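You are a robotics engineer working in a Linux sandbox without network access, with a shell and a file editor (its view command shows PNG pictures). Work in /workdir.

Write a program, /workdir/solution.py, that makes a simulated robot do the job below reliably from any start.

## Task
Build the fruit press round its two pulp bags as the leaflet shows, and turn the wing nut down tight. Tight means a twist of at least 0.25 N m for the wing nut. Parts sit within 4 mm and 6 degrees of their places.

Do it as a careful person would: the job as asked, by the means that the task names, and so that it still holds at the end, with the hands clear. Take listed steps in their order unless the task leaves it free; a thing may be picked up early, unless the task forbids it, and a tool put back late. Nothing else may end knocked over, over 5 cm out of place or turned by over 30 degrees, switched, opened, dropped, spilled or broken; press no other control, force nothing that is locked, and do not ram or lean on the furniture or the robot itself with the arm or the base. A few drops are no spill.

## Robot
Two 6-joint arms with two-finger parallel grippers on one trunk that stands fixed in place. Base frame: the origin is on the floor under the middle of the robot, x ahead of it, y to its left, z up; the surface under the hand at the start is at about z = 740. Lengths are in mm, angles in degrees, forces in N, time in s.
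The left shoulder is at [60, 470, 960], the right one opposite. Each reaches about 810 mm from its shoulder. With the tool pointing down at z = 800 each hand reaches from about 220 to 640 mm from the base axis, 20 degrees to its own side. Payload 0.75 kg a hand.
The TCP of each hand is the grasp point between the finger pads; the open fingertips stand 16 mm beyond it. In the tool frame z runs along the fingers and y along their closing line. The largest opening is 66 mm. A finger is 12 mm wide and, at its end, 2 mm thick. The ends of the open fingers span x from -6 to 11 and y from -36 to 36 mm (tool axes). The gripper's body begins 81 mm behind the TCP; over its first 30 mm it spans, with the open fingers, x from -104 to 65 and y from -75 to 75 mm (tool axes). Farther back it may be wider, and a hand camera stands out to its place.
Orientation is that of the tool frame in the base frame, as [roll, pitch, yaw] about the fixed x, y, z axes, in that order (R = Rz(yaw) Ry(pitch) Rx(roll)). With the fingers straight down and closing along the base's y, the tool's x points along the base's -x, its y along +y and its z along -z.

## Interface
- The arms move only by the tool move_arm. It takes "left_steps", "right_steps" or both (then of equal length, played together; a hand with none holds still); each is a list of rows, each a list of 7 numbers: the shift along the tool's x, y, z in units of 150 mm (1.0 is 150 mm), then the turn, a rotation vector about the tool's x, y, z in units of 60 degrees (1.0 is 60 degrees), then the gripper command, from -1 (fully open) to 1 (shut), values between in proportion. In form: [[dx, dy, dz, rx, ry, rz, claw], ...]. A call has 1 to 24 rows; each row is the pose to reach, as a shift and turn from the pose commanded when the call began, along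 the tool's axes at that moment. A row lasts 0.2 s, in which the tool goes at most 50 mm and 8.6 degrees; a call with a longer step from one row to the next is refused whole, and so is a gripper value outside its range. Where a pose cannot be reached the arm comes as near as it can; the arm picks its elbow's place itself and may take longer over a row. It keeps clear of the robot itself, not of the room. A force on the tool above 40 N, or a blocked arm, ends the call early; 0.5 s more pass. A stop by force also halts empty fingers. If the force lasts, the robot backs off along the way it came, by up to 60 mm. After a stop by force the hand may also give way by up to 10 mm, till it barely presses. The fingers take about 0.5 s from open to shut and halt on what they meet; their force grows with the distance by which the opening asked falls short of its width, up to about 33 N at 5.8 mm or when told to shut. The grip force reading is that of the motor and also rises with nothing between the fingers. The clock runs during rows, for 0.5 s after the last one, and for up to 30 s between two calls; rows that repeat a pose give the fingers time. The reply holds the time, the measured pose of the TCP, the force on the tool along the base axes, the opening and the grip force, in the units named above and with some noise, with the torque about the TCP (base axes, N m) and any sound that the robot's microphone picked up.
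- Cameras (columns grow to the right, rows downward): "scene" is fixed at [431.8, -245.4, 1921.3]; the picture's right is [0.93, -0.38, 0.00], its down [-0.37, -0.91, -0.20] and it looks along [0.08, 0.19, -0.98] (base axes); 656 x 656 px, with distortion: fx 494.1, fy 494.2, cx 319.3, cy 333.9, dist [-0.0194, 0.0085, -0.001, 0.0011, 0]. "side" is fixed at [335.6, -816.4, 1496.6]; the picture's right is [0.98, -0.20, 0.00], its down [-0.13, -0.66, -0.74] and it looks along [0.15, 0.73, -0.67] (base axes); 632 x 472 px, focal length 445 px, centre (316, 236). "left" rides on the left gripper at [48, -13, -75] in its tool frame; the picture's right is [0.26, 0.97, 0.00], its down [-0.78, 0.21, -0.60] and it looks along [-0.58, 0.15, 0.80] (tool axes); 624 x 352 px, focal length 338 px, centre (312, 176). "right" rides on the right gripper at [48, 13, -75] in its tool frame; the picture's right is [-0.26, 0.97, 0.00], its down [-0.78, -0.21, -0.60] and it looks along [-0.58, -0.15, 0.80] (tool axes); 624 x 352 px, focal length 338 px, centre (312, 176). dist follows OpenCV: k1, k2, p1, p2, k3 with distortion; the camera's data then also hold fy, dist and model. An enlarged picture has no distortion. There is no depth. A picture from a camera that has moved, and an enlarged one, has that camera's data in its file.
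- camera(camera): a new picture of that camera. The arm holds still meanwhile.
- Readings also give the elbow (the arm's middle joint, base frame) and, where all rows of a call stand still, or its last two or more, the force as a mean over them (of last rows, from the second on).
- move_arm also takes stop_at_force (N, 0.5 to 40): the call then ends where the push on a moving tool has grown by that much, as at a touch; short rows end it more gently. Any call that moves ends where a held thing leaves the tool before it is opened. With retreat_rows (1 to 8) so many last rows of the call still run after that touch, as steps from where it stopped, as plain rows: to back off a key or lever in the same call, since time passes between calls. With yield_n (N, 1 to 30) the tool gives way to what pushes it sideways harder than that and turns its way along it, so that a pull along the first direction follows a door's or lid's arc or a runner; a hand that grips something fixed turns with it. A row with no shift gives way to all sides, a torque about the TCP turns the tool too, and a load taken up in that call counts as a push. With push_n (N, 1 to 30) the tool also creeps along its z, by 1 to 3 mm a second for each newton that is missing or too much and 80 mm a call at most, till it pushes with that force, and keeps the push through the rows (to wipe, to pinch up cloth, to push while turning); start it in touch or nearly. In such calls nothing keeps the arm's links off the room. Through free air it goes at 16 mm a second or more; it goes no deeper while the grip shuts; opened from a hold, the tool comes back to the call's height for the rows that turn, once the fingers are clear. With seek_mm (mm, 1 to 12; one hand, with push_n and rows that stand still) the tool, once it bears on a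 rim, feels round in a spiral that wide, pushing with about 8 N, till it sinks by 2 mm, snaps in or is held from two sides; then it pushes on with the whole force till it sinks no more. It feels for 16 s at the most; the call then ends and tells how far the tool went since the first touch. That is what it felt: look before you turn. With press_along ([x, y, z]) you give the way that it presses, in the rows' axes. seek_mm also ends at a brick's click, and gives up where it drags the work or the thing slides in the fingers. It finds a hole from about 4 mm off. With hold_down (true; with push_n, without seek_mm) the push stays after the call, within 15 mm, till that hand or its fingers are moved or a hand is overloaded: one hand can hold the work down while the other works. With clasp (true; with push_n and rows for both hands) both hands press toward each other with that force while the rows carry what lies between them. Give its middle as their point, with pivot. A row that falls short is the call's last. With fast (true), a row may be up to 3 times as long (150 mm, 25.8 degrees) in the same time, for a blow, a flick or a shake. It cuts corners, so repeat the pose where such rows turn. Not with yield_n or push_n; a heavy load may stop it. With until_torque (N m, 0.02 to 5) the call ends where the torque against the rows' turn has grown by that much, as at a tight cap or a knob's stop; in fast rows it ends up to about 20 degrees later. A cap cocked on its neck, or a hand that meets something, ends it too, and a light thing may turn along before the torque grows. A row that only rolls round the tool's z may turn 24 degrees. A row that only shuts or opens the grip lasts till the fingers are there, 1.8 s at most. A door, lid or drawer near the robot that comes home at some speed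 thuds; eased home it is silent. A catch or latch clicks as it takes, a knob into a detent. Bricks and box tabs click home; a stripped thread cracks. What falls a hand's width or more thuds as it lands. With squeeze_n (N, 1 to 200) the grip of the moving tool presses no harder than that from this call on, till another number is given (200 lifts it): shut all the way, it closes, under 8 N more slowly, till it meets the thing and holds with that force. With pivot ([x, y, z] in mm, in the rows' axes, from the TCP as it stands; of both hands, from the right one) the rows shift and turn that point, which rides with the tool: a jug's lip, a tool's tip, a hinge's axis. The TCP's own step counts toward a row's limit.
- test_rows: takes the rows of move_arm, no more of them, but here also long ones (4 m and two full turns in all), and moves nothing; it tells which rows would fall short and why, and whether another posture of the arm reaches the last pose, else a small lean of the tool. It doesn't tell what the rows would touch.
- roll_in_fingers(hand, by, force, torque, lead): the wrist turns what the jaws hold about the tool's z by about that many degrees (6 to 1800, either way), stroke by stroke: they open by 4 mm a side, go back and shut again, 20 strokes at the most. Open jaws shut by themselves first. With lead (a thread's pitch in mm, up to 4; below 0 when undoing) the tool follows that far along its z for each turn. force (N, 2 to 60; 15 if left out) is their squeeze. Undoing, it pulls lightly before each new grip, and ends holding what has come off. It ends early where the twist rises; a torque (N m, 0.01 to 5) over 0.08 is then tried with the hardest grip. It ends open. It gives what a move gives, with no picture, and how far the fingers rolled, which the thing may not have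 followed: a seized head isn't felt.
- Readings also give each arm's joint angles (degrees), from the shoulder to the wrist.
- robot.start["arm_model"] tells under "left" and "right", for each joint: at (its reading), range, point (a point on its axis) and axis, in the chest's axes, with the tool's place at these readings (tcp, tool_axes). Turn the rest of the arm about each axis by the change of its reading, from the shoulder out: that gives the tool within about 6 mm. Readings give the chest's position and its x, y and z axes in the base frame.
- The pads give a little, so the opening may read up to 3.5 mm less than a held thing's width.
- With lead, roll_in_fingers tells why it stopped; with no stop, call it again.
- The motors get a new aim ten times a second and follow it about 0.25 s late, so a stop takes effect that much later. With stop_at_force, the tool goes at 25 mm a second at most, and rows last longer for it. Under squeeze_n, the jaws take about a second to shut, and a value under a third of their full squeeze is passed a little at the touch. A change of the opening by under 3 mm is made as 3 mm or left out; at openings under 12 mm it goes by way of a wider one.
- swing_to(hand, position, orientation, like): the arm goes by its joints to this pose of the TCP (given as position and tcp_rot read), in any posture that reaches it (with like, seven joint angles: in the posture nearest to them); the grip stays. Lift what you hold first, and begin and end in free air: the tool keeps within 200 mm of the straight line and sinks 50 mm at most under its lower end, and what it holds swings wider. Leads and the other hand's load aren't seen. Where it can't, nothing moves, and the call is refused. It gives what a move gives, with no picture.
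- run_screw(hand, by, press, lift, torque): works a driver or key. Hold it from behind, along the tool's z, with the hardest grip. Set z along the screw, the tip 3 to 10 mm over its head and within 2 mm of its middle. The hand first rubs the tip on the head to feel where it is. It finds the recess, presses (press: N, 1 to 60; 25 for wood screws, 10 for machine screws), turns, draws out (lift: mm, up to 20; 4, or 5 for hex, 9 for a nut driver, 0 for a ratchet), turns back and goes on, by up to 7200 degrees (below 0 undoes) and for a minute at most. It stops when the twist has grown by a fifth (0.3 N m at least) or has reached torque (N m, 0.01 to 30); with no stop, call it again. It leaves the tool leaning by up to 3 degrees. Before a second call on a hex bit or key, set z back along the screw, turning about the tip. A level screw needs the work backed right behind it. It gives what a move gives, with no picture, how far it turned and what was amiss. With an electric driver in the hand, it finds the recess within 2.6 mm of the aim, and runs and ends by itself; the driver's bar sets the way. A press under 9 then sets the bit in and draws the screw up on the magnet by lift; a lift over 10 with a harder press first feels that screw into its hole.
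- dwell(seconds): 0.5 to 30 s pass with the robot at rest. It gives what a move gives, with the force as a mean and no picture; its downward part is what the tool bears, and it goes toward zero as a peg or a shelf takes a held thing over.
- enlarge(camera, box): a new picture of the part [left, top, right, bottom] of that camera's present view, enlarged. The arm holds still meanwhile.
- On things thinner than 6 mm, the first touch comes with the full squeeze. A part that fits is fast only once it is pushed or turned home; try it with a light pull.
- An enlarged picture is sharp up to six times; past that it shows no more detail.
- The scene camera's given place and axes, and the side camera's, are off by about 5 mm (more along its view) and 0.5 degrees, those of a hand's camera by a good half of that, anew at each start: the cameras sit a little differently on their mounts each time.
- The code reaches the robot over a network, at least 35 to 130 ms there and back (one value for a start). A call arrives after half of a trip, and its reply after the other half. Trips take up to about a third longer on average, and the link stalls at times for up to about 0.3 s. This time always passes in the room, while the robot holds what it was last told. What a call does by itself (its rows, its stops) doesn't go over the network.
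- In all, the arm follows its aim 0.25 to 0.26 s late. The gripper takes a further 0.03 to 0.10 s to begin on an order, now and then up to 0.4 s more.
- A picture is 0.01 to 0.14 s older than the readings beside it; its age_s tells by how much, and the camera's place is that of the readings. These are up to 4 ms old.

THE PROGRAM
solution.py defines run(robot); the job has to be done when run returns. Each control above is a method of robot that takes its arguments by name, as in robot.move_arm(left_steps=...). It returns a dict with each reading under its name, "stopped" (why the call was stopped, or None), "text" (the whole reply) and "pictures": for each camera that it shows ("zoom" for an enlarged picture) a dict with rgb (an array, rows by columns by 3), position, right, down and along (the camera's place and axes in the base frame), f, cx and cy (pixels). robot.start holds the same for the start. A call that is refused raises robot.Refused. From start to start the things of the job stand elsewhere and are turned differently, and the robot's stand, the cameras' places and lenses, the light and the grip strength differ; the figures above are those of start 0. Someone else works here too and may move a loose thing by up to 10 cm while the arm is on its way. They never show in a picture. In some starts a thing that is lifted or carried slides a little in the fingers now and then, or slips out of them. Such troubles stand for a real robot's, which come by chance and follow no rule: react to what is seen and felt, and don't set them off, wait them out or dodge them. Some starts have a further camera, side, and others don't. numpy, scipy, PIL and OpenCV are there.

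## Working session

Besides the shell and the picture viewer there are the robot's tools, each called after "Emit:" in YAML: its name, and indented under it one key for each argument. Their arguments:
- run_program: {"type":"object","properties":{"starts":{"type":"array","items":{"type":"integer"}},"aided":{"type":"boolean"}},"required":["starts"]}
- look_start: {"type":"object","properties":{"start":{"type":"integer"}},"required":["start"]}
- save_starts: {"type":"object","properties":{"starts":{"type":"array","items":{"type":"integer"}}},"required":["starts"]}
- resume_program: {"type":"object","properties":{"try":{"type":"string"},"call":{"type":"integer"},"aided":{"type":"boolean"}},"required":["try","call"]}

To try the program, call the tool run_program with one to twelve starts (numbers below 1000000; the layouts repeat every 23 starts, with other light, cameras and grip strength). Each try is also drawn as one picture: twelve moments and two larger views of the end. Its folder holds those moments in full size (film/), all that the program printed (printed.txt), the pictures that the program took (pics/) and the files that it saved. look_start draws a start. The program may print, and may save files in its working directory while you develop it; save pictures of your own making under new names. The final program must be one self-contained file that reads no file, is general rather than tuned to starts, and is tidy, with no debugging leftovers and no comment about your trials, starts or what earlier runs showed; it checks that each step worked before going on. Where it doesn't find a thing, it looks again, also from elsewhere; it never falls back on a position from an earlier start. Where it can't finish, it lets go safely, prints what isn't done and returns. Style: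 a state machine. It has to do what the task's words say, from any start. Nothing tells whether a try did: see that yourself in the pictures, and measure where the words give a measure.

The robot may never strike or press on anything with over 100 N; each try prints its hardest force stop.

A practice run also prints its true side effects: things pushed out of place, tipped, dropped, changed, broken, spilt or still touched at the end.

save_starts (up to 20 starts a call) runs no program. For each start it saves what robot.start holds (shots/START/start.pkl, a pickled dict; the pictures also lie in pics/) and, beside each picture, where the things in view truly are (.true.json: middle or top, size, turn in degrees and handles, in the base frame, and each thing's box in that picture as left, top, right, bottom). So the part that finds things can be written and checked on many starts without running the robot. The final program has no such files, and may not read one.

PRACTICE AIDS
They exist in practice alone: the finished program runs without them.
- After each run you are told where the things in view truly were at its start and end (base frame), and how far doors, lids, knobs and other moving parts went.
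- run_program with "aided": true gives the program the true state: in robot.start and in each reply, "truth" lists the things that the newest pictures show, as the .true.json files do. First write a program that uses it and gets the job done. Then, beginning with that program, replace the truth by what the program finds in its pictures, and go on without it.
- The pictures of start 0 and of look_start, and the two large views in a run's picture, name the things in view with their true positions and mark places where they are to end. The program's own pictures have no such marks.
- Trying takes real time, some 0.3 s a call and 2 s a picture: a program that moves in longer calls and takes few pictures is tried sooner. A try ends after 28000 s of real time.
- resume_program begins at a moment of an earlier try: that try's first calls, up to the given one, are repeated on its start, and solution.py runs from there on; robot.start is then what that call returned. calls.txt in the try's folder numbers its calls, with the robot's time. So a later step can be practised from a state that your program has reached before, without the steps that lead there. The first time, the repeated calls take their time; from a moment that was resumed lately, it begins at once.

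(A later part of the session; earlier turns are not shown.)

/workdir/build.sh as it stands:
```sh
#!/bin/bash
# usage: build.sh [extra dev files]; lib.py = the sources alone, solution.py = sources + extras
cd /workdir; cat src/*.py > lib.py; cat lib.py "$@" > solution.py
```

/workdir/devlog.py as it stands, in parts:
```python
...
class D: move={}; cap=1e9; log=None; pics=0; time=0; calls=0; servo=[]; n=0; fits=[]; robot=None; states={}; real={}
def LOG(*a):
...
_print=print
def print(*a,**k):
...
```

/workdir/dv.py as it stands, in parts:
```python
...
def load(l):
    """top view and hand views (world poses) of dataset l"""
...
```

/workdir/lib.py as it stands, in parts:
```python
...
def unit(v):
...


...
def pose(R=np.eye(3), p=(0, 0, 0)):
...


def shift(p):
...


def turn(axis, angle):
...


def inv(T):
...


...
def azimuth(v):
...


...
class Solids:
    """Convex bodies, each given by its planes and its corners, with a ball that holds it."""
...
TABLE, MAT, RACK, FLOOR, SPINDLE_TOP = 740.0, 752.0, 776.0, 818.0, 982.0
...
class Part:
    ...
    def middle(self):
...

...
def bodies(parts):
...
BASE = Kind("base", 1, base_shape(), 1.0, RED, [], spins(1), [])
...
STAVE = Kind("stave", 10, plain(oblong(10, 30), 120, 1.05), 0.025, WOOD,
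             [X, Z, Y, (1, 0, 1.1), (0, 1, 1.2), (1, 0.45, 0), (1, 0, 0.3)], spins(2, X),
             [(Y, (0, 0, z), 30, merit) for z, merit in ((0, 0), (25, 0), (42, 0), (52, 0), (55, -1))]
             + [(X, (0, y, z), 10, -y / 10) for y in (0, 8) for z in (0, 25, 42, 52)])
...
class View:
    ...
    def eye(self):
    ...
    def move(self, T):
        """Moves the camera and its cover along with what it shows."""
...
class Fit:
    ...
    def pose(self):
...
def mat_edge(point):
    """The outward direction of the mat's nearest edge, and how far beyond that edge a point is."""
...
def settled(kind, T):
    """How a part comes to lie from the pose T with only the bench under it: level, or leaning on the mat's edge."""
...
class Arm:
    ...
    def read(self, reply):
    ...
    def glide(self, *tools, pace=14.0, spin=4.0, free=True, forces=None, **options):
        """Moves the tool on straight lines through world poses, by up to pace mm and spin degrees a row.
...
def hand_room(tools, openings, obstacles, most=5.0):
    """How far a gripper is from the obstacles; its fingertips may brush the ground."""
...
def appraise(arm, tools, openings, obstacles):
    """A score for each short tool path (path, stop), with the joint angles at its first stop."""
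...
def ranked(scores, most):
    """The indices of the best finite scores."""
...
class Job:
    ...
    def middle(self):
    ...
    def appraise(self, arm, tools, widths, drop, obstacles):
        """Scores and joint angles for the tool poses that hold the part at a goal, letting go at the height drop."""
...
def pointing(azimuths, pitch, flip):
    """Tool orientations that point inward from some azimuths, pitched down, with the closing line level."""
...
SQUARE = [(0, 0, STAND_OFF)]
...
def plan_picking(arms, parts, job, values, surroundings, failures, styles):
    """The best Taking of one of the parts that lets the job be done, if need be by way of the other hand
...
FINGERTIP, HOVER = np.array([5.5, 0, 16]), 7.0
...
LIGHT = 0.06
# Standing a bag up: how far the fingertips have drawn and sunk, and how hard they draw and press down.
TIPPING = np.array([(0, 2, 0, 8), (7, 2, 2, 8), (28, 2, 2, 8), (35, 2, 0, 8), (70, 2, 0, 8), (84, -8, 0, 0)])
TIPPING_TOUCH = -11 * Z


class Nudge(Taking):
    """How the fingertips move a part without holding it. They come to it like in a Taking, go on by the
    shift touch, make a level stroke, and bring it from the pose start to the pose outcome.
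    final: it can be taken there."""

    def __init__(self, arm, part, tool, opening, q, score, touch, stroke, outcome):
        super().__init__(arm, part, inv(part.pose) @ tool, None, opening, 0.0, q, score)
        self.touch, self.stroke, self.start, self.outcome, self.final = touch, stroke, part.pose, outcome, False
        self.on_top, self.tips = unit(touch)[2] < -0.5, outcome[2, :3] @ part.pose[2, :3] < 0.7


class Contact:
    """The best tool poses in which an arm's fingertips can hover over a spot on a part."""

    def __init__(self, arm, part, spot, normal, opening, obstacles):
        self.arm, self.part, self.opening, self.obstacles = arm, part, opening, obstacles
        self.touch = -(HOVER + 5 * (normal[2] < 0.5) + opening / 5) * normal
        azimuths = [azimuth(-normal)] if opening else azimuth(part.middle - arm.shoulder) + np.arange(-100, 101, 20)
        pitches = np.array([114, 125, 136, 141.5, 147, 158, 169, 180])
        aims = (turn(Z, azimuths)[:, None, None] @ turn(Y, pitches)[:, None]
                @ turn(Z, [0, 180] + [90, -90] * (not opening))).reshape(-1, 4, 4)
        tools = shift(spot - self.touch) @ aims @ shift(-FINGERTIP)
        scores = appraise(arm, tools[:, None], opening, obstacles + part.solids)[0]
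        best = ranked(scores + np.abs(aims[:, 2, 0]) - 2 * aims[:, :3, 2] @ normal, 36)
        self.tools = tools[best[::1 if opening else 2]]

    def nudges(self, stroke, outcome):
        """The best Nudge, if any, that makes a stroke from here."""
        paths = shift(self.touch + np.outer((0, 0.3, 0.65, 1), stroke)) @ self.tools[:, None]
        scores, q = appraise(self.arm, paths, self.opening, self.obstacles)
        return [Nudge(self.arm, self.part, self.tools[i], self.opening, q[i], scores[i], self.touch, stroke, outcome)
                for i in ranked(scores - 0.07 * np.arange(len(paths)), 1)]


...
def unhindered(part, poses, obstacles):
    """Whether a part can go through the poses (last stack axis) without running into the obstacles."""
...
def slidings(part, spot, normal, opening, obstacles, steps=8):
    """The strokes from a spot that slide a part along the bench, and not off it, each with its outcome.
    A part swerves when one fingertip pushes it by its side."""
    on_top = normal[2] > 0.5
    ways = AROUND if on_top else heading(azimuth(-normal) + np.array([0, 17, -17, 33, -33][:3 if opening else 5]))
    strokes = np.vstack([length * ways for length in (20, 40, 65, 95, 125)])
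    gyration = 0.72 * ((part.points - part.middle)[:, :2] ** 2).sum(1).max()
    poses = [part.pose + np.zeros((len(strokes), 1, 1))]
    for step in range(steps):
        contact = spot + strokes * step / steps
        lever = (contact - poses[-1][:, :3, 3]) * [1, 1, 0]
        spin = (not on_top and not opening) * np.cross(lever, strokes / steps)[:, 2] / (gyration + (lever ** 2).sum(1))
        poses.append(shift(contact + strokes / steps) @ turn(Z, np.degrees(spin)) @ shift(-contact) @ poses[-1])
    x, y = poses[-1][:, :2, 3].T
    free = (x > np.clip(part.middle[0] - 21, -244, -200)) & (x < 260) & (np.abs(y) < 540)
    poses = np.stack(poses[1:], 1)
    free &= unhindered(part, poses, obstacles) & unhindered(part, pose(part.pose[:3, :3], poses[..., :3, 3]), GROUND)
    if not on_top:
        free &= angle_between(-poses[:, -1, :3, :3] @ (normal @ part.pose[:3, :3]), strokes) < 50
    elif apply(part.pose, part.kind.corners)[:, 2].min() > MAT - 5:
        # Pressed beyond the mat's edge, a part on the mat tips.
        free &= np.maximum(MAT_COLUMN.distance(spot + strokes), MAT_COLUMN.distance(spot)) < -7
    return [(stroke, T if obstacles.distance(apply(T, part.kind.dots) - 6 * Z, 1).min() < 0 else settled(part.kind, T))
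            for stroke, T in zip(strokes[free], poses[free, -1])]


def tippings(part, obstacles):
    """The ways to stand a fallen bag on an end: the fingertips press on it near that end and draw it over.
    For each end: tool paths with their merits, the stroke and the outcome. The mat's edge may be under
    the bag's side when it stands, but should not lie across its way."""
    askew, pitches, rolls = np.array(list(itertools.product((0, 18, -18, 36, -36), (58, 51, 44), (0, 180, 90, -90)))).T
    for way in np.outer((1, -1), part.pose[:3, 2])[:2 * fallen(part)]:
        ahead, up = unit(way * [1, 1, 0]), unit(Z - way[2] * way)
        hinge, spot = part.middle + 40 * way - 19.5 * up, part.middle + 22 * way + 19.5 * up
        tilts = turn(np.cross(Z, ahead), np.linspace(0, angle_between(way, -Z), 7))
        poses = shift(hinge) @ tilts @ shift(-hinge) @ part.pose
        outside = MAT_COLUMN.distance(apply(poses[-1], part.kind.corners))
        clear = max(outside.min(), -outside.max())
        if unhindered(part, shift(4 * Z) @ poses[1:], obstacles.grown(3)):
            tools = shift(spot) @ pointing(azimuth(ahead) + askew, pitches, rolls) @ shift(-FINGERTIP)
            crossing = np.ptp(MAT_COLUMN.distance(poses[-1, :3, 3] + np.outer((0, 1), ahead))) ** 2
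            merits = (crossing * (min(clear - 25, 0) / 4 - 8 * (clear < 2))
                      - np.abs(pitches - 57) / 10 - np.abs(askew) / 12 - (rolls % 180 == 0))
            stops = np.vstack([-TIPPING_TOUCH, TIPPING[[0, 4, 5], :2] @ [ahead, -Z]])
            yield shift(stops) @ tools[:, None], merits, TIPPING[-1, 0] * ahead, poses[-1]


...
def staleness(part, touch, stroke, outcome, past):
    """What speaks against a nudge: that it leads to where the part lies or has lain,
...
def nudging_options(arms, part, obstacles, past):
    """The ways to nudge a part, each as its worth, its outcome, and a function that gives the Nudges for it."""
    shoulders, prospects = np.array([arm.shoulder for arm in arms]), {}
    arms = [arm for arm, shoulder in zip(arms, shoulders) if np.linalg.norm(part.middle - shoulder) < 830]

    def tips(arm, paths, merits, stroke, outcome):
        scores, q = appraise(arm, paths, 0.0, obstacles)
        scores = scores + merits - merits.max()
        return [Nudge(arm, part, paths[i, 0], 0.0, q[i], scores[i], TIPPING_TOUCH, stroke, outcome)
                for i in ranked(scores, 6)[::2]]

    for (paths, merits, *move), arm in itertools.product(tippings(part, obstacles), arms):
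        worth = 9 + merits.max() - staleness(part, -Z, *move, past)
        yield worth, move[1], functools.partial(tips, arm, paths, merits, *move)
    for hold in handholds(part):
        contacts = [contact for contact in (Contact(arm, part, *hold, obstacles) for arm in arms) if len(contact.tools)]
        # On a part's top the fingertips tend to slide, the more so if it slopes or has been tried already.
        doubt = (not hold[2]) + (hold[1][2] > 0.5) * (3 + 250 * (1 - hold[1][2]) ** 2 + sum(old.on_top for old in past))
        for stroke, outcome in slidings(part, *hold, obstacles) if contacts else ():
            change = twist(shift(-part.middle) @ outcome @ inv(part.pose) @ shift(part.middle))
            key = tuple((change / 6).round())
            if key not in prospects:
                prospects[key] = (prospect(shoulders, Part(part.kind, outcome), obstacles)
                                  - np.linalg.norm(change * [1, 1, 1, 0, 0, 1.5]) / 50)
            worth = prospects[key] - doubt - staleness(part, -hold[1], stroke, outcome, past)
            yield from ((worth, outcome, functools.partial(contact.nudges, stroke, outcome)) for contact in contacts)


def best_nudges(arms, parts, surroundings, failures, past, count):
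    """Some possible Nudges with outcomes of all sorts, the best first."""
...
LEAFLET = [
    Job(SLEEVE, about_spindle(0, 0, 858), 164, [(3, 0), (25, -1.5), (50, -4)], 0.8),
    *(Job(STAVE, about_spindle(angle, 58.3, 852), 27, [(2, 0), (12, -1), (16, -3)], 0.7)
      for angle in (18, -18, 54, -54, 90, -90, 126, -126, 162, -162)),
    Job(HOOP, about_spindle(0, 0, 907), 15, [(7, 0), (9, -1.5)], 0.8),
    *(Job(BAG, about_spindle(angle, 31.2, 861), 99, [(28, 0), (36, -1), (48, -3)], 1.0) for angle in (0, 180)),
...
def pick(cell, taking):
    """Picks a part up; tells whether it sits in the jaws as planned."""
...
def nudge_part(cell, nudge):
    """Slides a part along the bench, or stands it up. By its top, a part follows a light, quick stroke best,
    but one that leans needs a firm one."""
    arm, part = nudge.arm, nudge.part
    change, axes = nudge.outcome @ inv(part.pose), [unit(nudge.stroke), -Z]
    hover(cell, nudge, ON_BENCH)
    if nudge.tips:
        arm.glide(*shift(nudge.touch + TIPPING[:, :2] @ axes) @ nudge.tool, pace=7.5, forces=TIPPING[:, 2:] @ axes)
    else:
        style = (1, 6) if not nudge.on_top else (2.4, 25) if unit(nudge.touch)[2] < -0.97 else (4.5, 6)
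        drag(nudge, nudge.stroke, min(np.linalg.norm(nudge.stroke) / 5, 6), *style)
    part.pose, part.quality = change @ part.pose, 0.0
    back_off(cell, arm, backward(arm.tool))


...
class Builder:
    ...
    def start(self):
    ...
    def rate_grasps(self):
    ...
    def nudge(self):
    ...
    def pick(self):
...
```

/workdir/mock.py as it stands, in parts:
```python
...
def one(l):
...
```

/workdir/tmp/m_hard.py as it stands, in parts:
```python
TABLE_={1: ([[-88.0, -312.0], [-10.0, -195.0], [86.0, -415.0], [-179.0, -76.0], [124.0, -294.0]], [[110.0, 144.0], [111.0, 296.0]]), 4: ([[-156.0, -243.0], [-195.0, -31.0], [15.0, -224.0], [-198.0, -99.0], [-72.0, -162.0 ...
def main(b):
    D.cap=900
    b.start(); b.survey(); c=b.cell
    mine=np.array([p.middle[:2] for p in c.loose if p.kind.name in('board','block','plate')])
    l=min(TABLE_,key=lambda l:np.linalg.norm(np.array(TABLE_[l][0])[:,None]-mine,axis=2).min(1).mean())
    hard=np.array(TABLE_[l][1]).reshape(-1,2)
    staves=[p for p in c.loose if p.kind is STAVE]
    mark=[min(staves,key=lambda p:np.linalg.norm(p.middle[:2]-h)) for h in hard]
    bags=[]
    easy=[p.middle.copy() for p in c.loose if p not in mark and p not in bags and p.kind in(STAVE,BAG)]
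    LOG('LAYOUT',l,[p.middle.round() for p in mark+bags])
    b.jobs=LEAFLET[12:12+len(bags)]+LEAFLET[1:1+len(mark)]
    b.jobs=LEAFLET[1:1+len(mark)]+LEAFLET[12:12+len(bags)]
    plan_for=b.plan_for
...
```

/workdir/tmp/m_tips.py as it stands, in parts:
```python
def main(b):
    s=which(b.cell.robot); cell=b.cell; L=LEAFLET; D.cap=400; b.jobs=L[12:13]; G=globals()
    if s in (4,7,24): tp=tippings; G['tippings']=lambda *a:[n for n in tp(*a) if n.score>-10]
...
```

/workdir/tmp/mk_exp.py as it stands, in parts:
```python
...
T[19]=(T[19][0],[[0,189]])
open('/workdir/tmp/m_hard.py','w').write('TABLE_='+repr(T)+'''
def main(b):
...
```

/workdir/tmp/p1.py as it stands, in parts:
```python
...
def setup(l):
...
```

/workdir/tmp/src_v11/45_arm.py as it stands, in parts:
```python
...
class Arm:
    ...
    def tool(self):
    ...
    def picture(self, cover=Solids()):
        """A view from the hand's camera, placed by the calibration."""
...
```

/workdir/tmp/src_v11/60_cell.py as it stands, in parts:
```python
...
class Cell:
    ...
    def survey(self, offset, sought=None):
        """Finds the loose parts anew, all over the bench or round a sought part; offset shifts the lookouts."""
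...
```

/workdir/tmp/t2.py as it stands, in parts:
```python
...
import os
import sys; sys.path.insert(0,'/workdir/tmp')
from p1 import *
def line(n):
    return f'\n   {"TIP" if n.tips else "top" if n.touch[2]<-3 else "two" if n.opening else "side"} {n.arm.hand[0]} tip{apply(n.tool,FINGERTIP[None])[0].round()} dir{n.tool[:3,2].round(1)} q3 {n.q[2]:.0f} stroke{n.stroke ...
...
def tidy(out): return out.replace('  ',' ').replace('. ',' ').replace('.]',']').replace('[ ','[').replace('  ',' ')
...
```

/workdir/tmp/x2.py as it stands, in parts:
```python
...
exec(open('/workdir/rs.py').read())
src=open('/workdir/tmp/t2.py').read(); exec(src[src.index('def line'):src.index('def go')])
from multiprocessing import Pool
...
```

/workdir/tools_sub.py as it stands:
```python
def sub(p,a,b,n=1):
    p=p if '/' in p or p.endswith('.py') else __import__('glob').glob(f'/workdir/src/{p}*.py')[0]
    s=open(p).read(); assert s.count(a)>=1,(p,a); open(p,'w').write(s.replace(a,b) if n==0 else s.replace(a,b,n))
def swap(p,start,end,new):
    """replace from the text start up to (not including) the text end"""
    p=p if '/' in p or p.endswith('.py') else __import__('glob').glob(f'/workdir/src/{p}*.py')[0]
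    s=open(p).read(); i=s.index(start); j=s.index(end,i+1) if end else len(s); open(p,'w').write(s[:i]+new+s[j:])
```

```bash
cd /workdir && cat > tmp/ed.py <<'EOF'
from tools_sub import *
sub('52','''# Standing a bag up: how far the fingertips have drawn and sunk, and how hard they draw and press down.
TIPPING = np.array([(0, 2, 0, 8), (7, 2, 2, 8), (28, 2, 2, 8), (35, 2, 0, 8), (70, 2, 0, 8), (84, -8, 0, 0)])
TIPPING_TOUCH = -11 * Z
''','''# Courses to stand a bag up, and to roll a stave onto the mat: at each stop, how far the fingertips have drawn
# and sunk, and how hard they draw and press down.
TIPPING = np.array([(0, 13, 0, 8), (7, 13, 2, 8), (28, 13, 2, 8), (35, 13, 0, 8), (70, 13, 0, 8), (84, 3, 0, 0)])
ROLLING = np.array([(0, 0, 0, 0), (24, 0, 3, 0), (35, -16, 3, 0), (46, -17, 2, 3), (74, -17, 1, 3), (78, -30, 0, 0)])
# How far beyond the mat's edge the rolling begins.
RUN_UP = 40
''')
swap('52','class Nudge(Taking)','class Contact','''class Nudge(Taking):
    """How the fingertips move a part without holding it. They come to it like in a Taking, go on by the
    shift touch, make a level stroke or follow a course along it, and bring it from the pose start to the pose
    outcome. final: it can be taken there."""

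    def __init__(self, arm, part, tool, opening, q, score, touch, stroke, outcome, course=None):
        super().__init__(arm, part, inv(part.pose) @ tool, None, opening, 0.0, q, score)
        self.touch, self.stroke, self.start, self.outcome, self.final = touch, stroke, part.pose, outcome, False
        self.on_top, self.course, self.tips = unit(touch)[2] < -0.5, course, course is TIPPING


''')
sub('52','''    For each end: tool paths with their merits, the stroke and the outcome. The mat's edge may be under
    the bag's side when it stands, but should not lie across its way."""''','''    For each end: tool paths with their merits, the touch, the stroke, the outcome and the course. The mat's edge
    may be under the bag's side when it stands, but should not lie across its way."""''')
sub('52','''            tools = shift(spot) @ pointing(azimuth(ahead) + askew, pitches, rolls) @ shift(-FINGERTIP)''','''            tools = shift(spot + 11 * Z) @ pointing(azimuth(ahead) + askew, pitches, rolls) @ shift(-FINGERTIP)''')
sub('52','''            stops = np.vstack([-TIPPING_TOUCH, TIPPING[[0, 4, 5], :2] @ [ahead, -Z]])
            yield shift(stops) @ tools[:, None], merits, TIPPING[-1, 0] * ahead, poses[-1]
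''','''            stops = np.vstack([0 * Z, TIPPING[[0, 4, 5], :2] @ [ahead, -Z]])
            yield shift(stops) @ tools[:, None], merits, -Z, TIPPING[-1, 0] * ahead, poses[-1], TIPPING


def rollings(part, obstacles):
    """The way, as in tippings, to get a stave that leans along the mat's edge onto the mat: the fingertips push
    its low side in, ride up over it and draw it on."""
    outward, beyond = mat_edge(part.middle)
    along, leans = abs(part.pose[:3, 2] @ np.cross(Z, outward)) > 0.98, 0.5 < abs(part.pose[2, 0]) < 0.95
    if part.kind is STAVE and along and leans and 0 < beyond < 18:
        poses = np.array([settled(STAVE, shift(-(beyond + far) * outward) @ part.pose) for far in (4, 22)])
        if unhindered(part, poses, obstacles):
            aims = (turn(Z, np.arange(0, 360, 30))[:, None, None] @ turn(Y, np.array([136, 147, 158, 169]))[:, None]
                    @ turn(Z, np.arange(0, 360, 30))).reshape(-1, 4, 4)
            tools = shift([*(part.middle + (RUN_UP - beyond) * outward)[:2], TABLE + 4.5]) @ aims @ shift(-FINGERTIP)
            # The steeper the leading side of the fingers, the farther up they push the stave.
            slope = aims[:, :3, 2] @ outward + 0.3 * (aims[:, :3, 0] @ outward > -0.8)
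            merits = np.where(hand_room(tools, 0.0, part.solids) > 1, -8 * slope.clip(0.3) - 4 * aims[:, 2, 2], -np.inf)
            stops = ROLLING[[0, 1, 4], :2] @ [-outward, -Z] + np.outer((0, 6, 0), outward)
            yield shift(stops) @ tools[:, None], merits, -outward, -ROLLING[-1, 0] * outward, poses[-1], ROLLING
''')
swap('52','    def tips(arm, paths','    for hold in handholds','''    def coursing(arm, paths, merits, *move):
        scores, q = appraise(arm, paths, 0.0, obstacles)
        scores = scores + merits - merits.max()
        return [Nudge(arm, part, paths[i, 0], 0.0, q[i], scores[i], *move) for i in ranked(scores, 6)[::2]]

    for (paths, merits, *move), arm in itertools.product([*tippings(part, obstacles), *rollings(part, obstacles)], arms):
        worth = 9 + merits.max() - staleness(part, *move[:3], past)
        yield worth, move[2], functools.partial(coursing, arm, paths, merits, *move)
''')
sub('52','''    x, y = poses[-1][:, :2, 3].T
    free = (x > np.clip(part.middle[0] - 21, -244, -200)) & (x < 260) & (np.abs(y) < 540)''','''    x, y = poses[-1][:, :2, 3].T
    nearest = np.minimum(x, part.middle[0] + strokes[:, 0])
    free = (nearest > np.clip(part.middle[0] - 21, -244, -200)) & (x < 260) & (np.abs(y) < 540)''')
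sub('70','''    """Slides a part along the bench, or stands it up. By its top, a part follows a light, quick stroke best,
    but one that leans needs a firm one."""''','''    """Slides a part along the bench, or turns it over an edge. By its top, a part follows a light, quick stroke
    best, but one that leans needs a firm one."""''')
sub('70','''    if nudge.tips:
        arm.glide(*shift(nudge.touch + TIPPING[:, :2] @ axes) @ nudge.tool, pace=7.5, forces=TIPPING[:, 2:] @ axes)''','''    if nudge.course is not None:
        arm.glide(*shift(nudge.course[:, :2] @ axes) @ nudge.tool, pace=7.5, forces=nudge.course[:, 2:] @ axes)''')
EOF
PYTHONPATH=. python tmp/ed.py && grep -n "TIPPING_TOUCH\|\.tips\|on_top" src/*.py devlog.py tmp/t2.py mock.py | cut -c1-170; ./build.sh && sed -i 's/return f.\\n   {"TIP" if n.tips else/return f'"'"'\\n   {"TIP" if n.tips else "ROLL" if n.course is not None else/' tmp/t2.py && grep -n "ROLL" tmp/t2.py | cut -c1-120; ./py tmp/x1.py | tail -32 | head -12
```

```text
src/52_nudging.py:24:        self.on_top, self.course, self.tips = unit(touch)[2] < -0.5, course, course is TIPPING
src/52_nudging.py:103:    on_top = normal[2] > 0.5
src/52_nudging.py:104:    ways = AROUND if on_top else heading(azimuth(-normal) + np.array([0, 17, -17, 33, -33][:3 if opening else 5]))
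src/52_nudging.py:111:        spin = (not on_top and not opening) * np.cross(lever, strokes / steps)[:, 2] / (gyration + (lever ** 2).sum(1))
src/52_nudging.py:118:    if not on_top:
src/52_nudging.py:216:        doubt = (not hold[2]) + (hold[1][2] > 0.5) * (3 + 250 * (1 - hold[1][2]) ** 2 + sum(old.on_top for old in past))
src/52_nudging.py:245:        following = [nudge] if nudge.tips else best_nudges(*after(nudge), [], [*past, nudge], 4)
src/52_nudging.py:251:        nudge.final = (nudge.score > 7 if nudge.tips
src/70_skills.py:208:        style = (1, 6) if not nudge.on_top else (2.4, 25) if unit(nudge.touch)[2] < -0.97 else (4.5, 6)
devlog.py:122:    if isinstance(p,Nudge): return f'nudge {"TIP " if p.tips else "top " if p.touch[2]<-3 else "side "}{p.part.kind.name}{p.part.middle.round()} {p.arm.hand
tmp/t2.py:6:    return f'\n   {"TIP" if n.tips else "top" if n.touch[2]<-3 else "two" if n.opening else "side"} {n.arm.hand[0]} tip{apply(n.tool,FINGERTIP[None])[0].round
tmp/t2.py:17:        if noise and not n.tips:
6:    return f'\n   {"TIP" if n.tips else "ROLL" if n.course is not None else "top" if n.touch[2]<-3 else "two" if n.ope
('right', np.float64(3.7050492067553593), np.True_, array([[   0.6,   -0.8,   -0.1, -225.9],
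       [  -0.6,   -0.5,    0.6,   74. ],
       [  -0.5,   -0.2,   -0.8,  765.7],
       [   0. ,    0. ,    0. ,    1. ]]), None, np.int64(30), np.float64(53.69180601295413))

 ROLL l tip[-255 131 744] dir[-0.5 0 -0.8] q3 85 stroke[78 -0 -0] to [-193 131 757] ax[-0 -1 -0] sc 12.7
 ROLL l tip[-255 131 744] dir[-0.3 -0.5 -0.8] q3 114 stroke[78 -0 -0] to [-193 131 757] ax[-0 -1 -0] sc 12.6
 ROLL l tip[-255 131 745] dir[-0.3 -0.2 -0.9] q3 101 stroke[78 -0 -0] to [-193 131 757] ax[-0 -1 -0] sc 12.5
 side r tip[-196 101 757] dir[-0.3 0.4 -0.8] q3 58 stroke[-19 6 0] to [-238 139 745] ax[-0.1 -1 -0 ] sc 2.8
 side l tip[-196 101 757] dir[-0.5 -0.4 -0.8] q3 91 stroke[-19 6 0] to [-238 139 745] ax[-0.1 -1 -0 ] sc 2.8
 side r tip[-223 59 752] dir[-0.2 0.5 -0.8] q3 83 stroke[-19 62 0] to [-229 192 753] ax[-0.2 -1 -0.1] sc 1.8
 side l tip[-223 59 752] dir[-0.3 -0.3 -0.9] q3 89 stroke[-19 62 0] to [-229 192 753] ax[-0.2 -1 -0.1] sc 1.6
```

```bash
cd /workdir && cat > tmp/x3.py <<'EOF'
import os,sys; sys.path.insert(0,'/workdir/tmp')
from p1 import *
src=open('/workdir/tmp/t2.py').read(); exec(src[src.index('def line'):src.index('def go')])
for l in range(23):
    arms,loose,stands=setup(l); built=[Part(BASE,np.eye(4))]
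    sur=lambda but:stands+bodies(p for p in loose+built if p is not but)
    for p in loose:
        if p.kind is STAVE and abs(p.pose[2,2])<0.5 and abs(p.pose[2,0])<0.97 and abs(p.pose[2,1])<0.99:
            r=list(rollings(p,sur(p)))
            print(tidy(f'{l} {p.middle.round()} up{p.pose[2,:3].round(2)} ax{p.pose[:3,2].round(2)} beyond {mat_edge(p.middle)[1]:.1f} rollings {len(r)}'+(''.join(line(n) for n in best_nudges(arms,[p],sur,[],[],6)[:4]) if r else '')),flush=True)
EOF
time ./py tmp/x3.py
```

```text
0 [126 426 753] up[0.84 0.55 0 ] ax[0.2 -0.98 0 ] beyond 11.2 rollings 1
 ROLL l tip[155 426 744] dir[0.3 -0.2 -0.9] q3 63 stroke[-78 -0 -0] to [93 426 757] ax[0.2 -1 0 ] sc 14.9
 ROLL l tip[155 426 744] dir[0.3 -0.2 -0.9] q3 62 stroke[-78 -0 -0] to [93 426 757] ax[0.2 -1 0 ] sc 14.9
 ROLL l tip[155 426 744] dir[0.3 0.2 -0.9] q3 58 stroke[-78 -0 -0] to [93 426 757] ax[0.2 -1 0 ] sc 14.9
 side l tip[142 484 744] dir[0.2 -0.5 -0.8] q3 62 stroke[-19 7 -0] to [118 434 756] ax[0.4 -0.9 0.2] sc 10.2
4 [-224 131 752] up[0.85 0.52 0 ] ax[-0 1 0] beyond 8.7 rollings 0
7 [100 383 765] up[0.87 0.5 -0 ] ax[-1 0.06 -0 ] beyond -15.1 rollings 0
7 [119 279 756] up[0.89 0.44 -0.09] ax[0.14 -0.99 -0.09] beyond 4.1 rollings 0
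11 [139 350 765] up[0.94 0.06 0.33] ax[-0.93 -0.19 0.33] beyond 23.6 rollings 0
11 [33 376 767] up[0.25 0.97 0.01] ax[-0 -1 0.01] beyond -53.9 rollings 0
13 [-19 512 757] up[0.14 0.99 0.01] ax[0.05 -1 0.01] beyond 81.8 rollings 0
14 [-45 180 772] up[0.97 0 -0.26] ax[-0.86 -0.45 -0.26] beyond -159.9 rollings 0
15 [131 180 752] up[0.91 0.41 -0.01] ax[-0.06 -1 -0.01] beyond 15.8 rollings 0
17 [-120 197 777] up[0.95 -0.01 0.31] ax[0.16 -0.94 0.31] beyond -94.6 rollings 0
17 [121 226 754] up[0.72 0.69 -0 ] ax[0 -1 -0] beyond 6.4 rollings 0
18 [3 149 771] up[0.77 0.63 -0.09] ax[-0.99 0.06 -0.09] beyond -111.9 rollings 0
21 [80 445 756] up[0.97 -0.21 0.13] ax[-0.55 -0.82 0.13] beyond 15.0 rollings 0
22 [126 366 753] up[0.88 0.47 0 ] ax[0 -1 0] beyond 10.7 rollings 0
real	0m3.287s
user	0m3.050s
sys	0m0.155s
```

```bash
cd /workdir && python - <<'EOF'
s=open('/workdir/tmp/m_hard.py').read()
s=s.replace("    hard=np.array(TABLE_[l][1]).reshape(-1,2)\n","    far=np.linalg.norm(np.array(TABLE_[l][0])[:,None]-mine,axis=2).min(1).mean()>25\n    hard=np.array([[126,426]] if far else [[-180,155],[-224,131]])\n").replace('D.cap=900','D.cap=400')
s+='''
def _nudged(r,b,cell,n): LOG('NUDGED course',n.course is ROLLING)
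'''
s=s[:s.index('def _nudged')]
open('/workdir/tmp/m_roll.py','w').write(s)
EOF
sed -i 's/"TIP " if p.tips else/"TIP " if p.tips else "ROLL " if p.course is not None else/' devlog.py
sed -i 's/    for (paths, merits, \*move), arm in itertools.product(\[\*tippings(part, obstacles), \*rollings(part, obstacles)\], arms):/    courses = [*tippings(part, obstacles), *rollings(part, obstacles)]\n    for (paths, merits, *move), arm in itertools.product(courses, arms):/' src/52_nudging.py
./build.sh devlog.py tmp/m_roll.py && python -c "
import ast;ast.parse(open('/workdir/solution.py').read())" && tail -28 solution.py | cut -c1-160 | tail -24
```

```text
    D.cap=400
    b.start(); b.survey(); c=b.cell
    mine=np.array([p.middle[:2] for p in c.loose if p.kind.name in('board','block','plate')])
    l=min(TABLE_,key=lambda l:np.linalg.norm(np.array(TABLE_[l][0])[:,None]-mine,axis=2).min(1).mean())
    far=np.linalg.norm(np.array(TABLE_[l][0])[:,None]-mine,axis=2).min(1).mean()>25
    hard=np.array([[126,426]] if far else [[-180,155],[-224,131]])
    staves=[p for p in c.loose if p.kind is STAVE]
    mark=[min(staves,key=lambda p:np.linalg.norm(p.middle[:2]-h)) for h in hard]
    bags=[]
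    easy=[p.middle.copy() for p in c.loose if p not in mark and p not in bags and p.kind in(STAVE,BAG)]
    LOG('LAYOUT',l,[p.middle.round() for p in mark+bags])
    b.jobs=LEAFLET[12:12+len(bags)]+LEAFLET[1:1+len(mark)]
    b.jobs=LEAFLET[1:1+len(mark)]+LEAFLET[12:12+len(bags)]
    plan_for=b.plan_for
    def only(parts):
        parts=[p for p in parts if min(np.linalg.norm(p.middle-e) for e in easy)>14]
        return plan_for(parts) if parts else None
    b.plan_for=only
    b.crank=b.finish
    Builder.PATIENCE=9
    b.run(State.CHOOSE)
def _loose(r,b,cell,arm): LOG('WORK LOOSE',r,arm.held.middle)
wrap(globals(),'work_loose',_loose)
```

Emit:
run_program:
  starts: [27,50,73,0]

```text
start 27: the program ran to its end; ended at 396 s after 319 calls; force stops 0; side effects: none; picture: runs/033_start27/film.png
truly, at the start (base frame, mm): spindle sleeve middle [355.0, -175.0, 792.0], turned -90.0 degrees; stave middle [601.0, 107.0, 757.0], turned -175.0 degrees; stave middle [296.0, 111.0, 752.0], turned 0.0 degrees; stave middle [525.0, 217.0, 812.0], turned -111.0 degrees; stave middle [432.0, 168.0, 757.0], turned 174.0 degrees; stave middle [340.0, 135.0, 757.0], turned 174.0 degrees; stave middle [696.0, 422.0, 745.0], turned -63.0 degrees; stave middle [644.0, 86.0, 800.0], turned 174.0 degrees; stave middle [584.0, 422.0, 755.0], turned 90.0 degrees; stave middle [561.0, 150.0, 812.0], turned -22.0 degrees; stave middle [708.0, 298.0, 745.0], turned 161.0 degrees; top hoop middle [388.0, 308.0, 761.0], turned -124.0 degrees; pulp bag middle [624.0, -213.0, 795.0], turned 114.0 degrees; half-round board middle [325.0, -51.0, 763.0], turned -165.0 degrees; press block middle [322.0, -119.0, 764.0], turned -173.0 degrees; pulp bag middle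 [696.0, -335.0, 760.0], turned 99.0 degrees
truly, at the end (base frame, mm): spindle sleeve middle [355.0, -175.0, 792.0], turned -90.0 degrees; stave middle [601.0, 107.0, 757.0], turned -175.0 degrees; stave middle [576.0, -38.0, 852.0], turned -18.0 degrees; stave middle [525.0, 217.0, 812.0], turned -111.0 degrees; stave middle [432.0, 168.0, 757.0], turned 174.0 degrees; stave middle [575.0, -2.0, 852.0], turned 18.0 degrees; stave middle [696.0, 422.0, 745.0], turned -63.0 degrees; stave middle [644.0, 86.0, 800.0], turned 174.0 degrees; stave middle [584.0, 422.0, 755.0], turned 90.0 degrees; stave middle [561.0, 150.0, 812.0], turned -22.0 degrees; stave middle [708.0, 298.0, 745.0], turned 161.0 degrees; top hoop middle [388.0, 308.0, 761.0], turned -124.0 degrees; pulp bag middle [624.0, -213.0, 795.0], turned 114.0 degrees; half-round board middle [325.0, -51.0, 763.0], turned -165.0 degrees; press block middle [322.0, -119.0, 764.0], turned -173.0 degrees; pulp bag middle [696.0, -335.0, 760.0], turned 99.0 degrees
PICK: the left hand did not get hold of the stave
PUT: the stave does not go into its place
Not done: tighten the wing nut
time 396 calls 319 pics 114 cpu 77

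start 50: the program ran to its end; ended at 296 s after 214 calls; force stops 0; side effects: none; picture: runs/033_start50/film.png
truly, at the start (base frame, mm): spindle sleeve middle [355.0, -175.0, 792.0], turned -90.0 degrees; stave middle [601.0, 107.0, 757.0], turned -175.0 degrees; stave middle [296.0, 111.0, 752.0], turned 0.0 degrees; stave middle [525.0, 217.0, 812.0], turned -111.0 degrees; stave middle [432.0, 168.0, 757.0], turned 174.0 degrees; stave middle [340.0, 135.0, 757.0], turned 174.0 degrees; stave middle [696.0, 422.0, 745.0], turned -63.0 degrees; stave middle [644.0, 86.0, 800.0], turned 174.0 degrees; stave middle [584.0, 422.0, 755.0], turned 90.0 degrees; stave middle [561.0, 150.0, 812.0], turned -22.0 degrees; stave middle [708.0, 298.0, 745.0], turned 161.0 degrees; top hoop middle [388.0, 308.0, 761.0], turned -124.0 degrees; pulp bag middle [624.0, -213.0, 795.0], turned 114.0 degrees; half-round board middle [325.0, -51.0, 763.0], turned -165.0 degrees; press block middle [322.0, -119.0, 764.0], turned -173.0 degrees; pulp bag middle [696.0, -335.0, 760.0], turned 99.0 degrees
truly, at the end (base frame, mm): spindle sleeve middle [355.0, -175.0, 792.0], turned -90.0 degrees; stave middle [601.0, 107.0, 757.0], turned -175.0 degrees; stave middle [575.0, -38.0, 852.0], turned -18.0 degrees; stave middle [525.0, 217.0, 812.0], turned -111.0 degrees; stave middle [432.0, 168.0, 757.0], turned 174.0 degrees; stave middle [575.0, -2.0, 852.0], turned 18.0 degrees; stave middle [696.0, 422.0, 745.0], turned -63.0 degrees; stave middle [644.0, 86.0, 800.0], turned 174.0 degrees; stave middle [584.0, 422.0, 755.0], turned 90.0 degrees; stave middle [561.0, 150.0, 812.0], turned -22.0 degrees; stave middle [708.0, 298.0, 745.0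], turned 161.0 degrees; top hoop middle [388.0, 308.0, 761.0], turned -124.0 degrees; pulp bag middle [624.0, -213.0, 795.0], turned 114.0 degrees; half-round board middle [325.0, -51.0, 763.0], turned -165.0 degrees; press block middle [322.0, -119.0, 764.0], turned -173.0 degrees; pulp bag middle [696.0, -335.0, 760.0], turned 99.0 degrees
PICK: the stave does not come up: the left arm stopped: stopped in row 4 (left hand): the held thing left the tool; the commanded pose is now the measured one
Not done: tighten the wing nut
time 296 calls 213 pics 80 cpu 54

start 73: the program ran to its end; ended at 407 s after 290 calls; force stops 0; side effects: none; picture: runs/033_start73/film.png
truly, at the start (base frame, mm): spindle sleeve middle [355.0, -175.0, 792.0], turned -90.0 degrees; stave middle [601.0, 107.0, 757.0], turned -175.0 degrees; stave middle [296.0, 111.0, 752.0], turned 0.0 degrees; stave middle [525.0, 217.0, 812.0], turned -111.0 degrees; stave middle [432.0, 168.0, 757.0], turned 174.0 degrees; stave middle [340.0, 135.0, 757.0], turned 174.0 degrees; stave middle [696.0, 422.0, 745.0], turned -63.0 degrees; stave middle [644.0, 86.0, 800.0], turned 174.0 degrees; stave middle [584.0, 422.0, 755.0], turned 90.0 degrees; stave middle [561.0, 150.0, 812.0], turned -22.0 degrees; stave middle [708.0, 298.0, 745.0], turned 161.0 degrees; top hoop middle [388.0, 308.0, 761.0], turned -124.0 degrees; pulp bag middle [624.0, -213.0, 795.0], turned 114.0 degrees; half-round board middle [325.0, -51.0, 763.0], turned -165.0 degrees; press block middle [322.0, -119.0, 764.0], turned -173.0 degrees; pulp bag middle [696.0, -335.0, 760.0], turned 99.0 degrees
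truly, at the end (base frame, mm): spindle sleeve middle [355.0, -175.0, 792.0], turned -90.0 degrees; stave middle [601.0, 107.0, 757.0], turned -175.0 degrees; stave middle [302.0, 241.0, 763.0], turned -158.0 degrees; stave middle [525.0, 217.0, 812.0], turned -111.0 degrees; stave middle [432.0, 168.0, 757.0], turned 174.0 degrees; stave middle [575.0, -2.0, 852.0], turned 18.0 degrees; stave middle [696.0, 422.0, 745.0], turned -63.0 degrees; stave middle [644.0, 86.0, 800.0], turned 174.0 degrees; stave middle [584.0, 422.0, 755.0], turned 90.0 degrees; stave middle [561.0, 150.0, 812.0], turned -22.0 degrees; stave middle [708.0, 298.0, 745.0], turned 161.0 degrees; top hoop middle [388.0, 308.0, 761.0], turned -124.0 degrees; pulp bag middle [624.0, -213.0, 795.0], turned 114.0 degrees; half-round board middle [325.0, -51.0, 763.0], turned -165.0 degrees; press block middle [322.0, -119.0, 764.0], turned -173.0 degrees; pulp bag middle [696.0, -335.0, 760.0], turned 99.0 degrees
EXAMINE: the stave does not show clearly in the hand
HAND_OVER: the stave is not where it was
EXAMINE: the stave does not show clearly in the hand
CHOOSE: no stave can be taken
CHOOSE: no stave can be taken
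CHOOSE: no stave can be taken
cut off
time 407 calls 290 pics 114 cpu 95

start 0: the program ran to its end; ended at 158 s after 111 calls; force stops 0; side effects: none; picture: runs/033_start0/film.png
truly, at the start (base frame, mm): spindle sleeve middle [355.0, -175.0, 792.0], turned -90.0 degrees; stave middle [629.0, 164.0, 757.0], turned -179.0 degrees; stave middle [310.0, 35.0, 812.0], turned -79.0 degrees; stave middle [580.0, 480.0, 745.0], turned -64.0 degrees; stave middle [464.0, 298.0, 757.0], turned -128.0 degrees; stave middle [334.0, -96.0, 757.0], turned 175.0 degrees; stave middle [645.0, 406.0, 752.0], turned -169.0 degrees; stave middle [528.0, 158.0, 781.0], turned 128.0 degrees; stave middle [440.0, 332.0, 767.0], turned 64.0 degrees; stave middle [444.0, 386.0, 757.0], turned 144.0 degrees; stave middle [542.0, 394.0, 757.0], turned -85.0 degrees; top hoop middle [362.0, 214.0, 761.0], turned 9.0 degrees; pulp bag middle [626.0, -212.0, 795.0], turned 55.0 degrees; half-round board middle [308.0, -404.0, 763.0], turned 39.0 degrees; press block middle [275.0, -220.0, 751.0], turned -74.0 degrees; pulp bag middle [590.0, -428.0, 795.0], turned -102.0 degrees
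truly, at the end (base frame, mm): spindle sleeve middle [355.0, -175.0, 792.0], turned -90.0 degrees; stave middle [629.0, 164.0, 757.0], turned -179.0 degrees; stave middle [310.0, 35.0, 812.0], turned -79.0 degrees; stave middle [580.0, 480.0, 745.0], turned -64.0 degrees; stave middle [464.0, 298.0, 757.0], turned -128.0 degrees; stave middle [334.0, -96.0, 757.0], turned 175.0 degrees; stave middle [575.0, -2.0, 852.0], turned 18.0 degrees; stave middle [528.0, 158.0, 781.0], turned 128.0 degrees; stave middle [440.0, 332.0, 767.0], turned 64.0 degrees; stave middle [444.0, 386.0, 757.0], turned 144.0 degrees; stave middle [542.0, 394.0, 757.0], turned -85.0 degrees; top hoop middle [362.0, 214.0, 761.0], turned 9.0 degrees; pulp bag middle [626.0, -212.0, 795.0], turned 55.0 degrees; half-round board middle [308.0, -404.0, 763.0], turned 38.0 degrees; press block middle [275.0, -220.0, 751.0], turned -74.0 degrees; pulp bag middle [590.0, -428.0, 795.0], turned -103.0 degrees
Not done: tighten the wing nut
time 158 calls 111 pics 44 cpu 32
```

```bash
cd /workdir; for s in 27 50 73 0; do echo "== $s"; W=200 ./st 33 $s | cut -c1-185; done
```

```text
== 27
6s c3 SURVEY sleeve 
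68s c58 PICK stave[-168 154 768] left w10 pad[0 0 -52] dir[-0.08,-0.48,-0.87] q[31 28 118 48 35 75] then None score 15.2 skew 0
109s c67 PRINT PICK: the left hand did not get hold of the stave
112s c69 SURVEY stave 
142s c96 PICK stave[-183 153 757] right w30 pad[3 -0 53] dir[0.01,0.17,-0.98] q[60 58 50 13 60 151] then None score 13.2 skew 0
163s c109 PUT [55 18 852] drop 2 q[50 43 78 -109 37 132] score 3.9
206s c154 PICK stave[-224 131 752] left w30 pad[0 0 -25] dir[-0.08,-0.7,-0.71] q[39 32 127 -87 -37 11] then right score 1.9 skew 27
229s c167 EXAMINE stave 
240s c175 EXAMINED moved [-0.1 -0.3 -0.8 0.8 -0.1 -0.6] pad [0.3 -10 -28.5]
240s c175 HAND_OVER stave[-185 -38 1000] right w10 pad[0 0 0] dir[0.2,0.97,-0.16] q[39 7 128 135 47 -112] then None score 4.8 skew 0
265s c194 PUT [55 -18 852] drop 2 q[30 49 53 41 48 -54] score 4.8
332s c265 PRINT PUT: the stave does not go into its place
335s c267 EXAMINE stave 
348s c277 EXAMINED moved [-2.2 0.1 -3.1 -3.4 3.4 -2 ] pad [0.7 -0.6 -3.6]
348s c277 PUT [55 -18 852] drop 2 q[27 46 70 81 38 -93] score 4.8
396s c319 PRINT Not done: tighten the wing nut
== 50
6s c3 SURVEY sleeve 
75s c58 PICK stave[-181 155 757] right w30 pad[3 -0 53] dir[-0.03,0.34,-0.94] q[57 54 62 23 47 143] then None score 13.6 skew 0
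105s c69 PUT [55 18 852] drop 2 q[48 41 74 97 -30 -74] score 1.1
110s c70 REFUSED swing_to it found no way there; nothing moved
136s c95 PICK stave[-223 131 753] left w30 pad[1 0 -28] dir[-0.07,-0.7,-0.71] q[38 31 128 -86 -37 9] then right score 2.9 skew 27
162s c108 STOPPED row 4 (left hand): the held thing left the tool
163s c109 PRINT PICK: the stave does not come up: the left arm stopped: stopped in row 4 (left hand): the held thing left the tool
166s c111 SURVEY stave 
205s c144 PICK stave[-228 129 751] left w30 pad[2 0 -54] dir[-0.07,-0.59,-0.81] q[39 27 129 -100 -30 15] then right score 2.9 skew 29
230s c157 EXAMINE stave 
237s c164 EXAMINED moved [-0.7 -0.6 0.5 -2.2 0.3 1.2] pad [1.8 -0.7 -61.4]
237s c164 HAND_OVER stave[-185 -45 1000] right w10 pad[0 0 52] dir[0.29,0.37,-0.88] q[49 2 94 8 54 78] then None score 4.8 skew 0
259s c183 PUT [55 -18 852] drop 2 q[30 46 49 39 53 -48] score 4.7
296s c213 PRINT Not done: tighten the wing nut
== 73
5s c3 SURVEY sleeve 
72s c58 PICK stave[-180 155 757] right w30 pad[3 -0 53] dir[0.03,0.17,-0.99] q[60 58 50 11 60 153] then None score 13.9 skew 0
105s c69 PUT [55 18 852] drop 2 q[48 42 81 -119 34 141] score 3.3
134s c95 PICK stave[-223 131 752] left w30 pad[1 0 -28] dir[-0.07,-0.7,-0.71] q[38 31 128 -86 -37 9] then right score 2.9 skew 27
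156s c109 EXAMINE stave 
168s c117 PRINT EXAMINE: the stave does not show clearly in the hand
172s c118 HAND_OVER stave[-185 95 920] right w10 pad[0 -0 0] dir[0.2,0.94,-0.26] q[53 30 106 -32 -38 107] then None score 4.8 skew 0
189s c130 PRINT HAND_OVER: the stave is not where it was
192s c132 EXAMINE stave 
204s c142 PRINT EXAMINE: the stave does not show clearly in the hand
207s c143 LAY_DOWN stave 
219s c150 SURVEY stave 
246s c177 PRINT CHOOSE: no stave can be taken
261s c178 SURVEY stave 
320s c233 PRINT CHOOSE: no stave can be taken
334s c234 SURVEY stave 
391s c289 PRINT CHOOSE: no stave can be taken
407s c290 SURVEY stave 
== 0
6s c3 SURVEY sleeve 
68s c58 PICK stave[126 426 752] left w10 pad[0 8 -25] dir[0.52,-0.47,-0.71] q[-6 46 91 -107 -35 9] then None score 11.1 skew 24
103s c71 EXAMINE stave 
111s c78 EXAMINED moved [-0.1 -0.7 -1 -0.4 0.4 0.9] pad [1 3.7 -22.6]
111s c78 PUT [55 18 852] drop 2 q[34 48 61 -123 -38 -84] score 4.8
158s c111 PRINT Not done: tighten the wing nut
```

```bash
cd /workdir && python - <<'EOF'
import pickle,glob,numpy as np
tab=[]
for i,s in enumerate((4,27,50,73,119,303,510)):
    f=sorted(glob.glob(f'runs/*_start{s}/start.pkl'))[-1]
    st=pickle.load(open(f,'rb')); p=st['pictures']['scene']
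    tab.append(([round(float(x),1) for x in [*p['position'],p['f']]],i%3)); print(s,tab[-1])
open('tmp/m_roll2.py','w').write(f'TAB={tab}\n'+'''
VAR=[[(0,0,0,0),(24,0,3,0),(35,-16,3,0),(46,-17,2,3),(74,-17,1,3),(78,-30,0,0)],
 [(0,0,0,0),(28,0,5,0),(38,-15,6,0),(48,-16,3,1.5),(74,-17,1,1.5),(78,-30,0,0)],
 [(0,0,0,0),(22,0,2,0),(44,-15,4,0),(59,-16,3,4),(74,-17,2,5),(78,-30,0,0)]]
def main(b):
    D.cap=200
    p=b.cell.robot.start['pictures']['scene']; key=np.array([*p['position'],p['f']])
    v=min(TAB,key=lambda t:np.linalg.norm(key-t[0]))[1]
    ROLLING[:]=np.round(VAR[v]).astype(int); _print('variant',v)
    b.start(); b.survey(); c=b.cell
    staves=[p for p in c.loose if p.kind is STAVE]
    first,second=[min(staves,key=lambda p:np.linalg.norm(p.middle[:2]-h)) for h in ([-180,155],[-224,131])]
    b.jobs=LEAFLET[1:3]; b.rate_grasps(); left,right=c.arms
    values={left:b.values[left]*0-30,right:b.values[right]}
    t=plan_picking(c.arms,[first],b.job,values,c.obstacles,[],SQUARE)
    pick(c,t)
    ns=[n for n in best_nudges(c.arms,[second],c.obstacles,[],[],8) if n.course is ROLLING and n.arm is not t.arm]
    _print('stave',second.middle.round(),second.pose[2,:3].round(2),'rolls',len(ns))
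    n=ns[0]; _print('dir',n.tool[:3,2].round(2),'x',n.tool[:3,0].round(2),'score',round(n.score,1))
    arm=n.arm; glide=arm.glide
    def spy(*tools,**k):
        if k.get('forces') is None or len(tools)<5: return glide(*tools,**k)
        _print('seen',second.middle.round(),second.pose[2,:3].round(2))
        glide(*tools,**k)
    arm.glide=spy
    nudge_part(c,n)
    arm.picture(Solids())
''')
EOF
./build.sh devlog.py tmp/m_roll2.py && grep -n "def picture" -A3 src/45_arm.py && grep -n "def park" -A12 src/60_cell.py; grep -h "ended at\|^time" runs/032_start*/printed.txt | tr '\n' ';'
```

```text
4 ([482.9, 276.1, 1875.3, 522.3], 0)
27 ([442.5, -172.6, 1898.7, 579.8], 1)
50 ([434.5, -79.9, 1910.4, 523.7], 2)
73 ([438.6, 249.2, 1881.0, 523.6], 0)
119 ([61.7, 290.3, 2156.3, 800.8], 1)
303 ([434.1, -384.1, 1834.1, 538.9], 2)
510 ([449.4, 288.4, 1870.4, 522.0], 0)
244:    def picture(self, cover=Solids()):
245-        """A view from the hand's camera, placed by the calibration."""
246-        picture = self.robot.camera(camera=self.hand)["pictures"][self.hand]
247-        self.q = joints_near(self.hand, self.q, camera_pose(picture) @ inv(self.calibration.given_mount))
47:    def park(self, arm, extra=Solids()):
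48-        if not arm.parked and not self.go(arm, PARKED, extra):
49-            raise Trouble(f"the {arm.hand} arm has no way back")
50-
51-    def travel(self, arm, q, later=(), extra=Solids()):
52-        """Swings an arm to the readings q; parks the other if it is in the way of this or of later postures."""
53-        other = self.other(arm)
54-        if arm.room(np.array([q, *later]), other.solids()).min() < 25 or not self.go(arm, q, extra):
55-            self.park(other, extra)
56-            if not self.go(arm, q, extra):
57-                raise Trouble(f"the {arm.hand} arm finds no way to its work")
58-
59-    # Looking
time 2687 calls 1901 pics 699 cpu 619;time 2713 calls 1902 pics 762 cpu 653;time 1941 calls 1507 pics 567 cpu 223;time 1894 calls 1403 pics 535 cpu 218;time 1898 calls 1364 pics 514 cpu 206;time 1748 calls 1330 pics 494 cpu 199;time 1791 calls 1327 pics 521 cpu 288;time 2004 calls 1425 pics 549 cpu 213;time 1850 calls 1428 pics 553 cpu 313;time 1938 calls 1464 pics 556 cpu 234;time 2059 calls 1635 pics 619 cpu 286;time 2510 calls 1781 pics 658 cpu 535;
```

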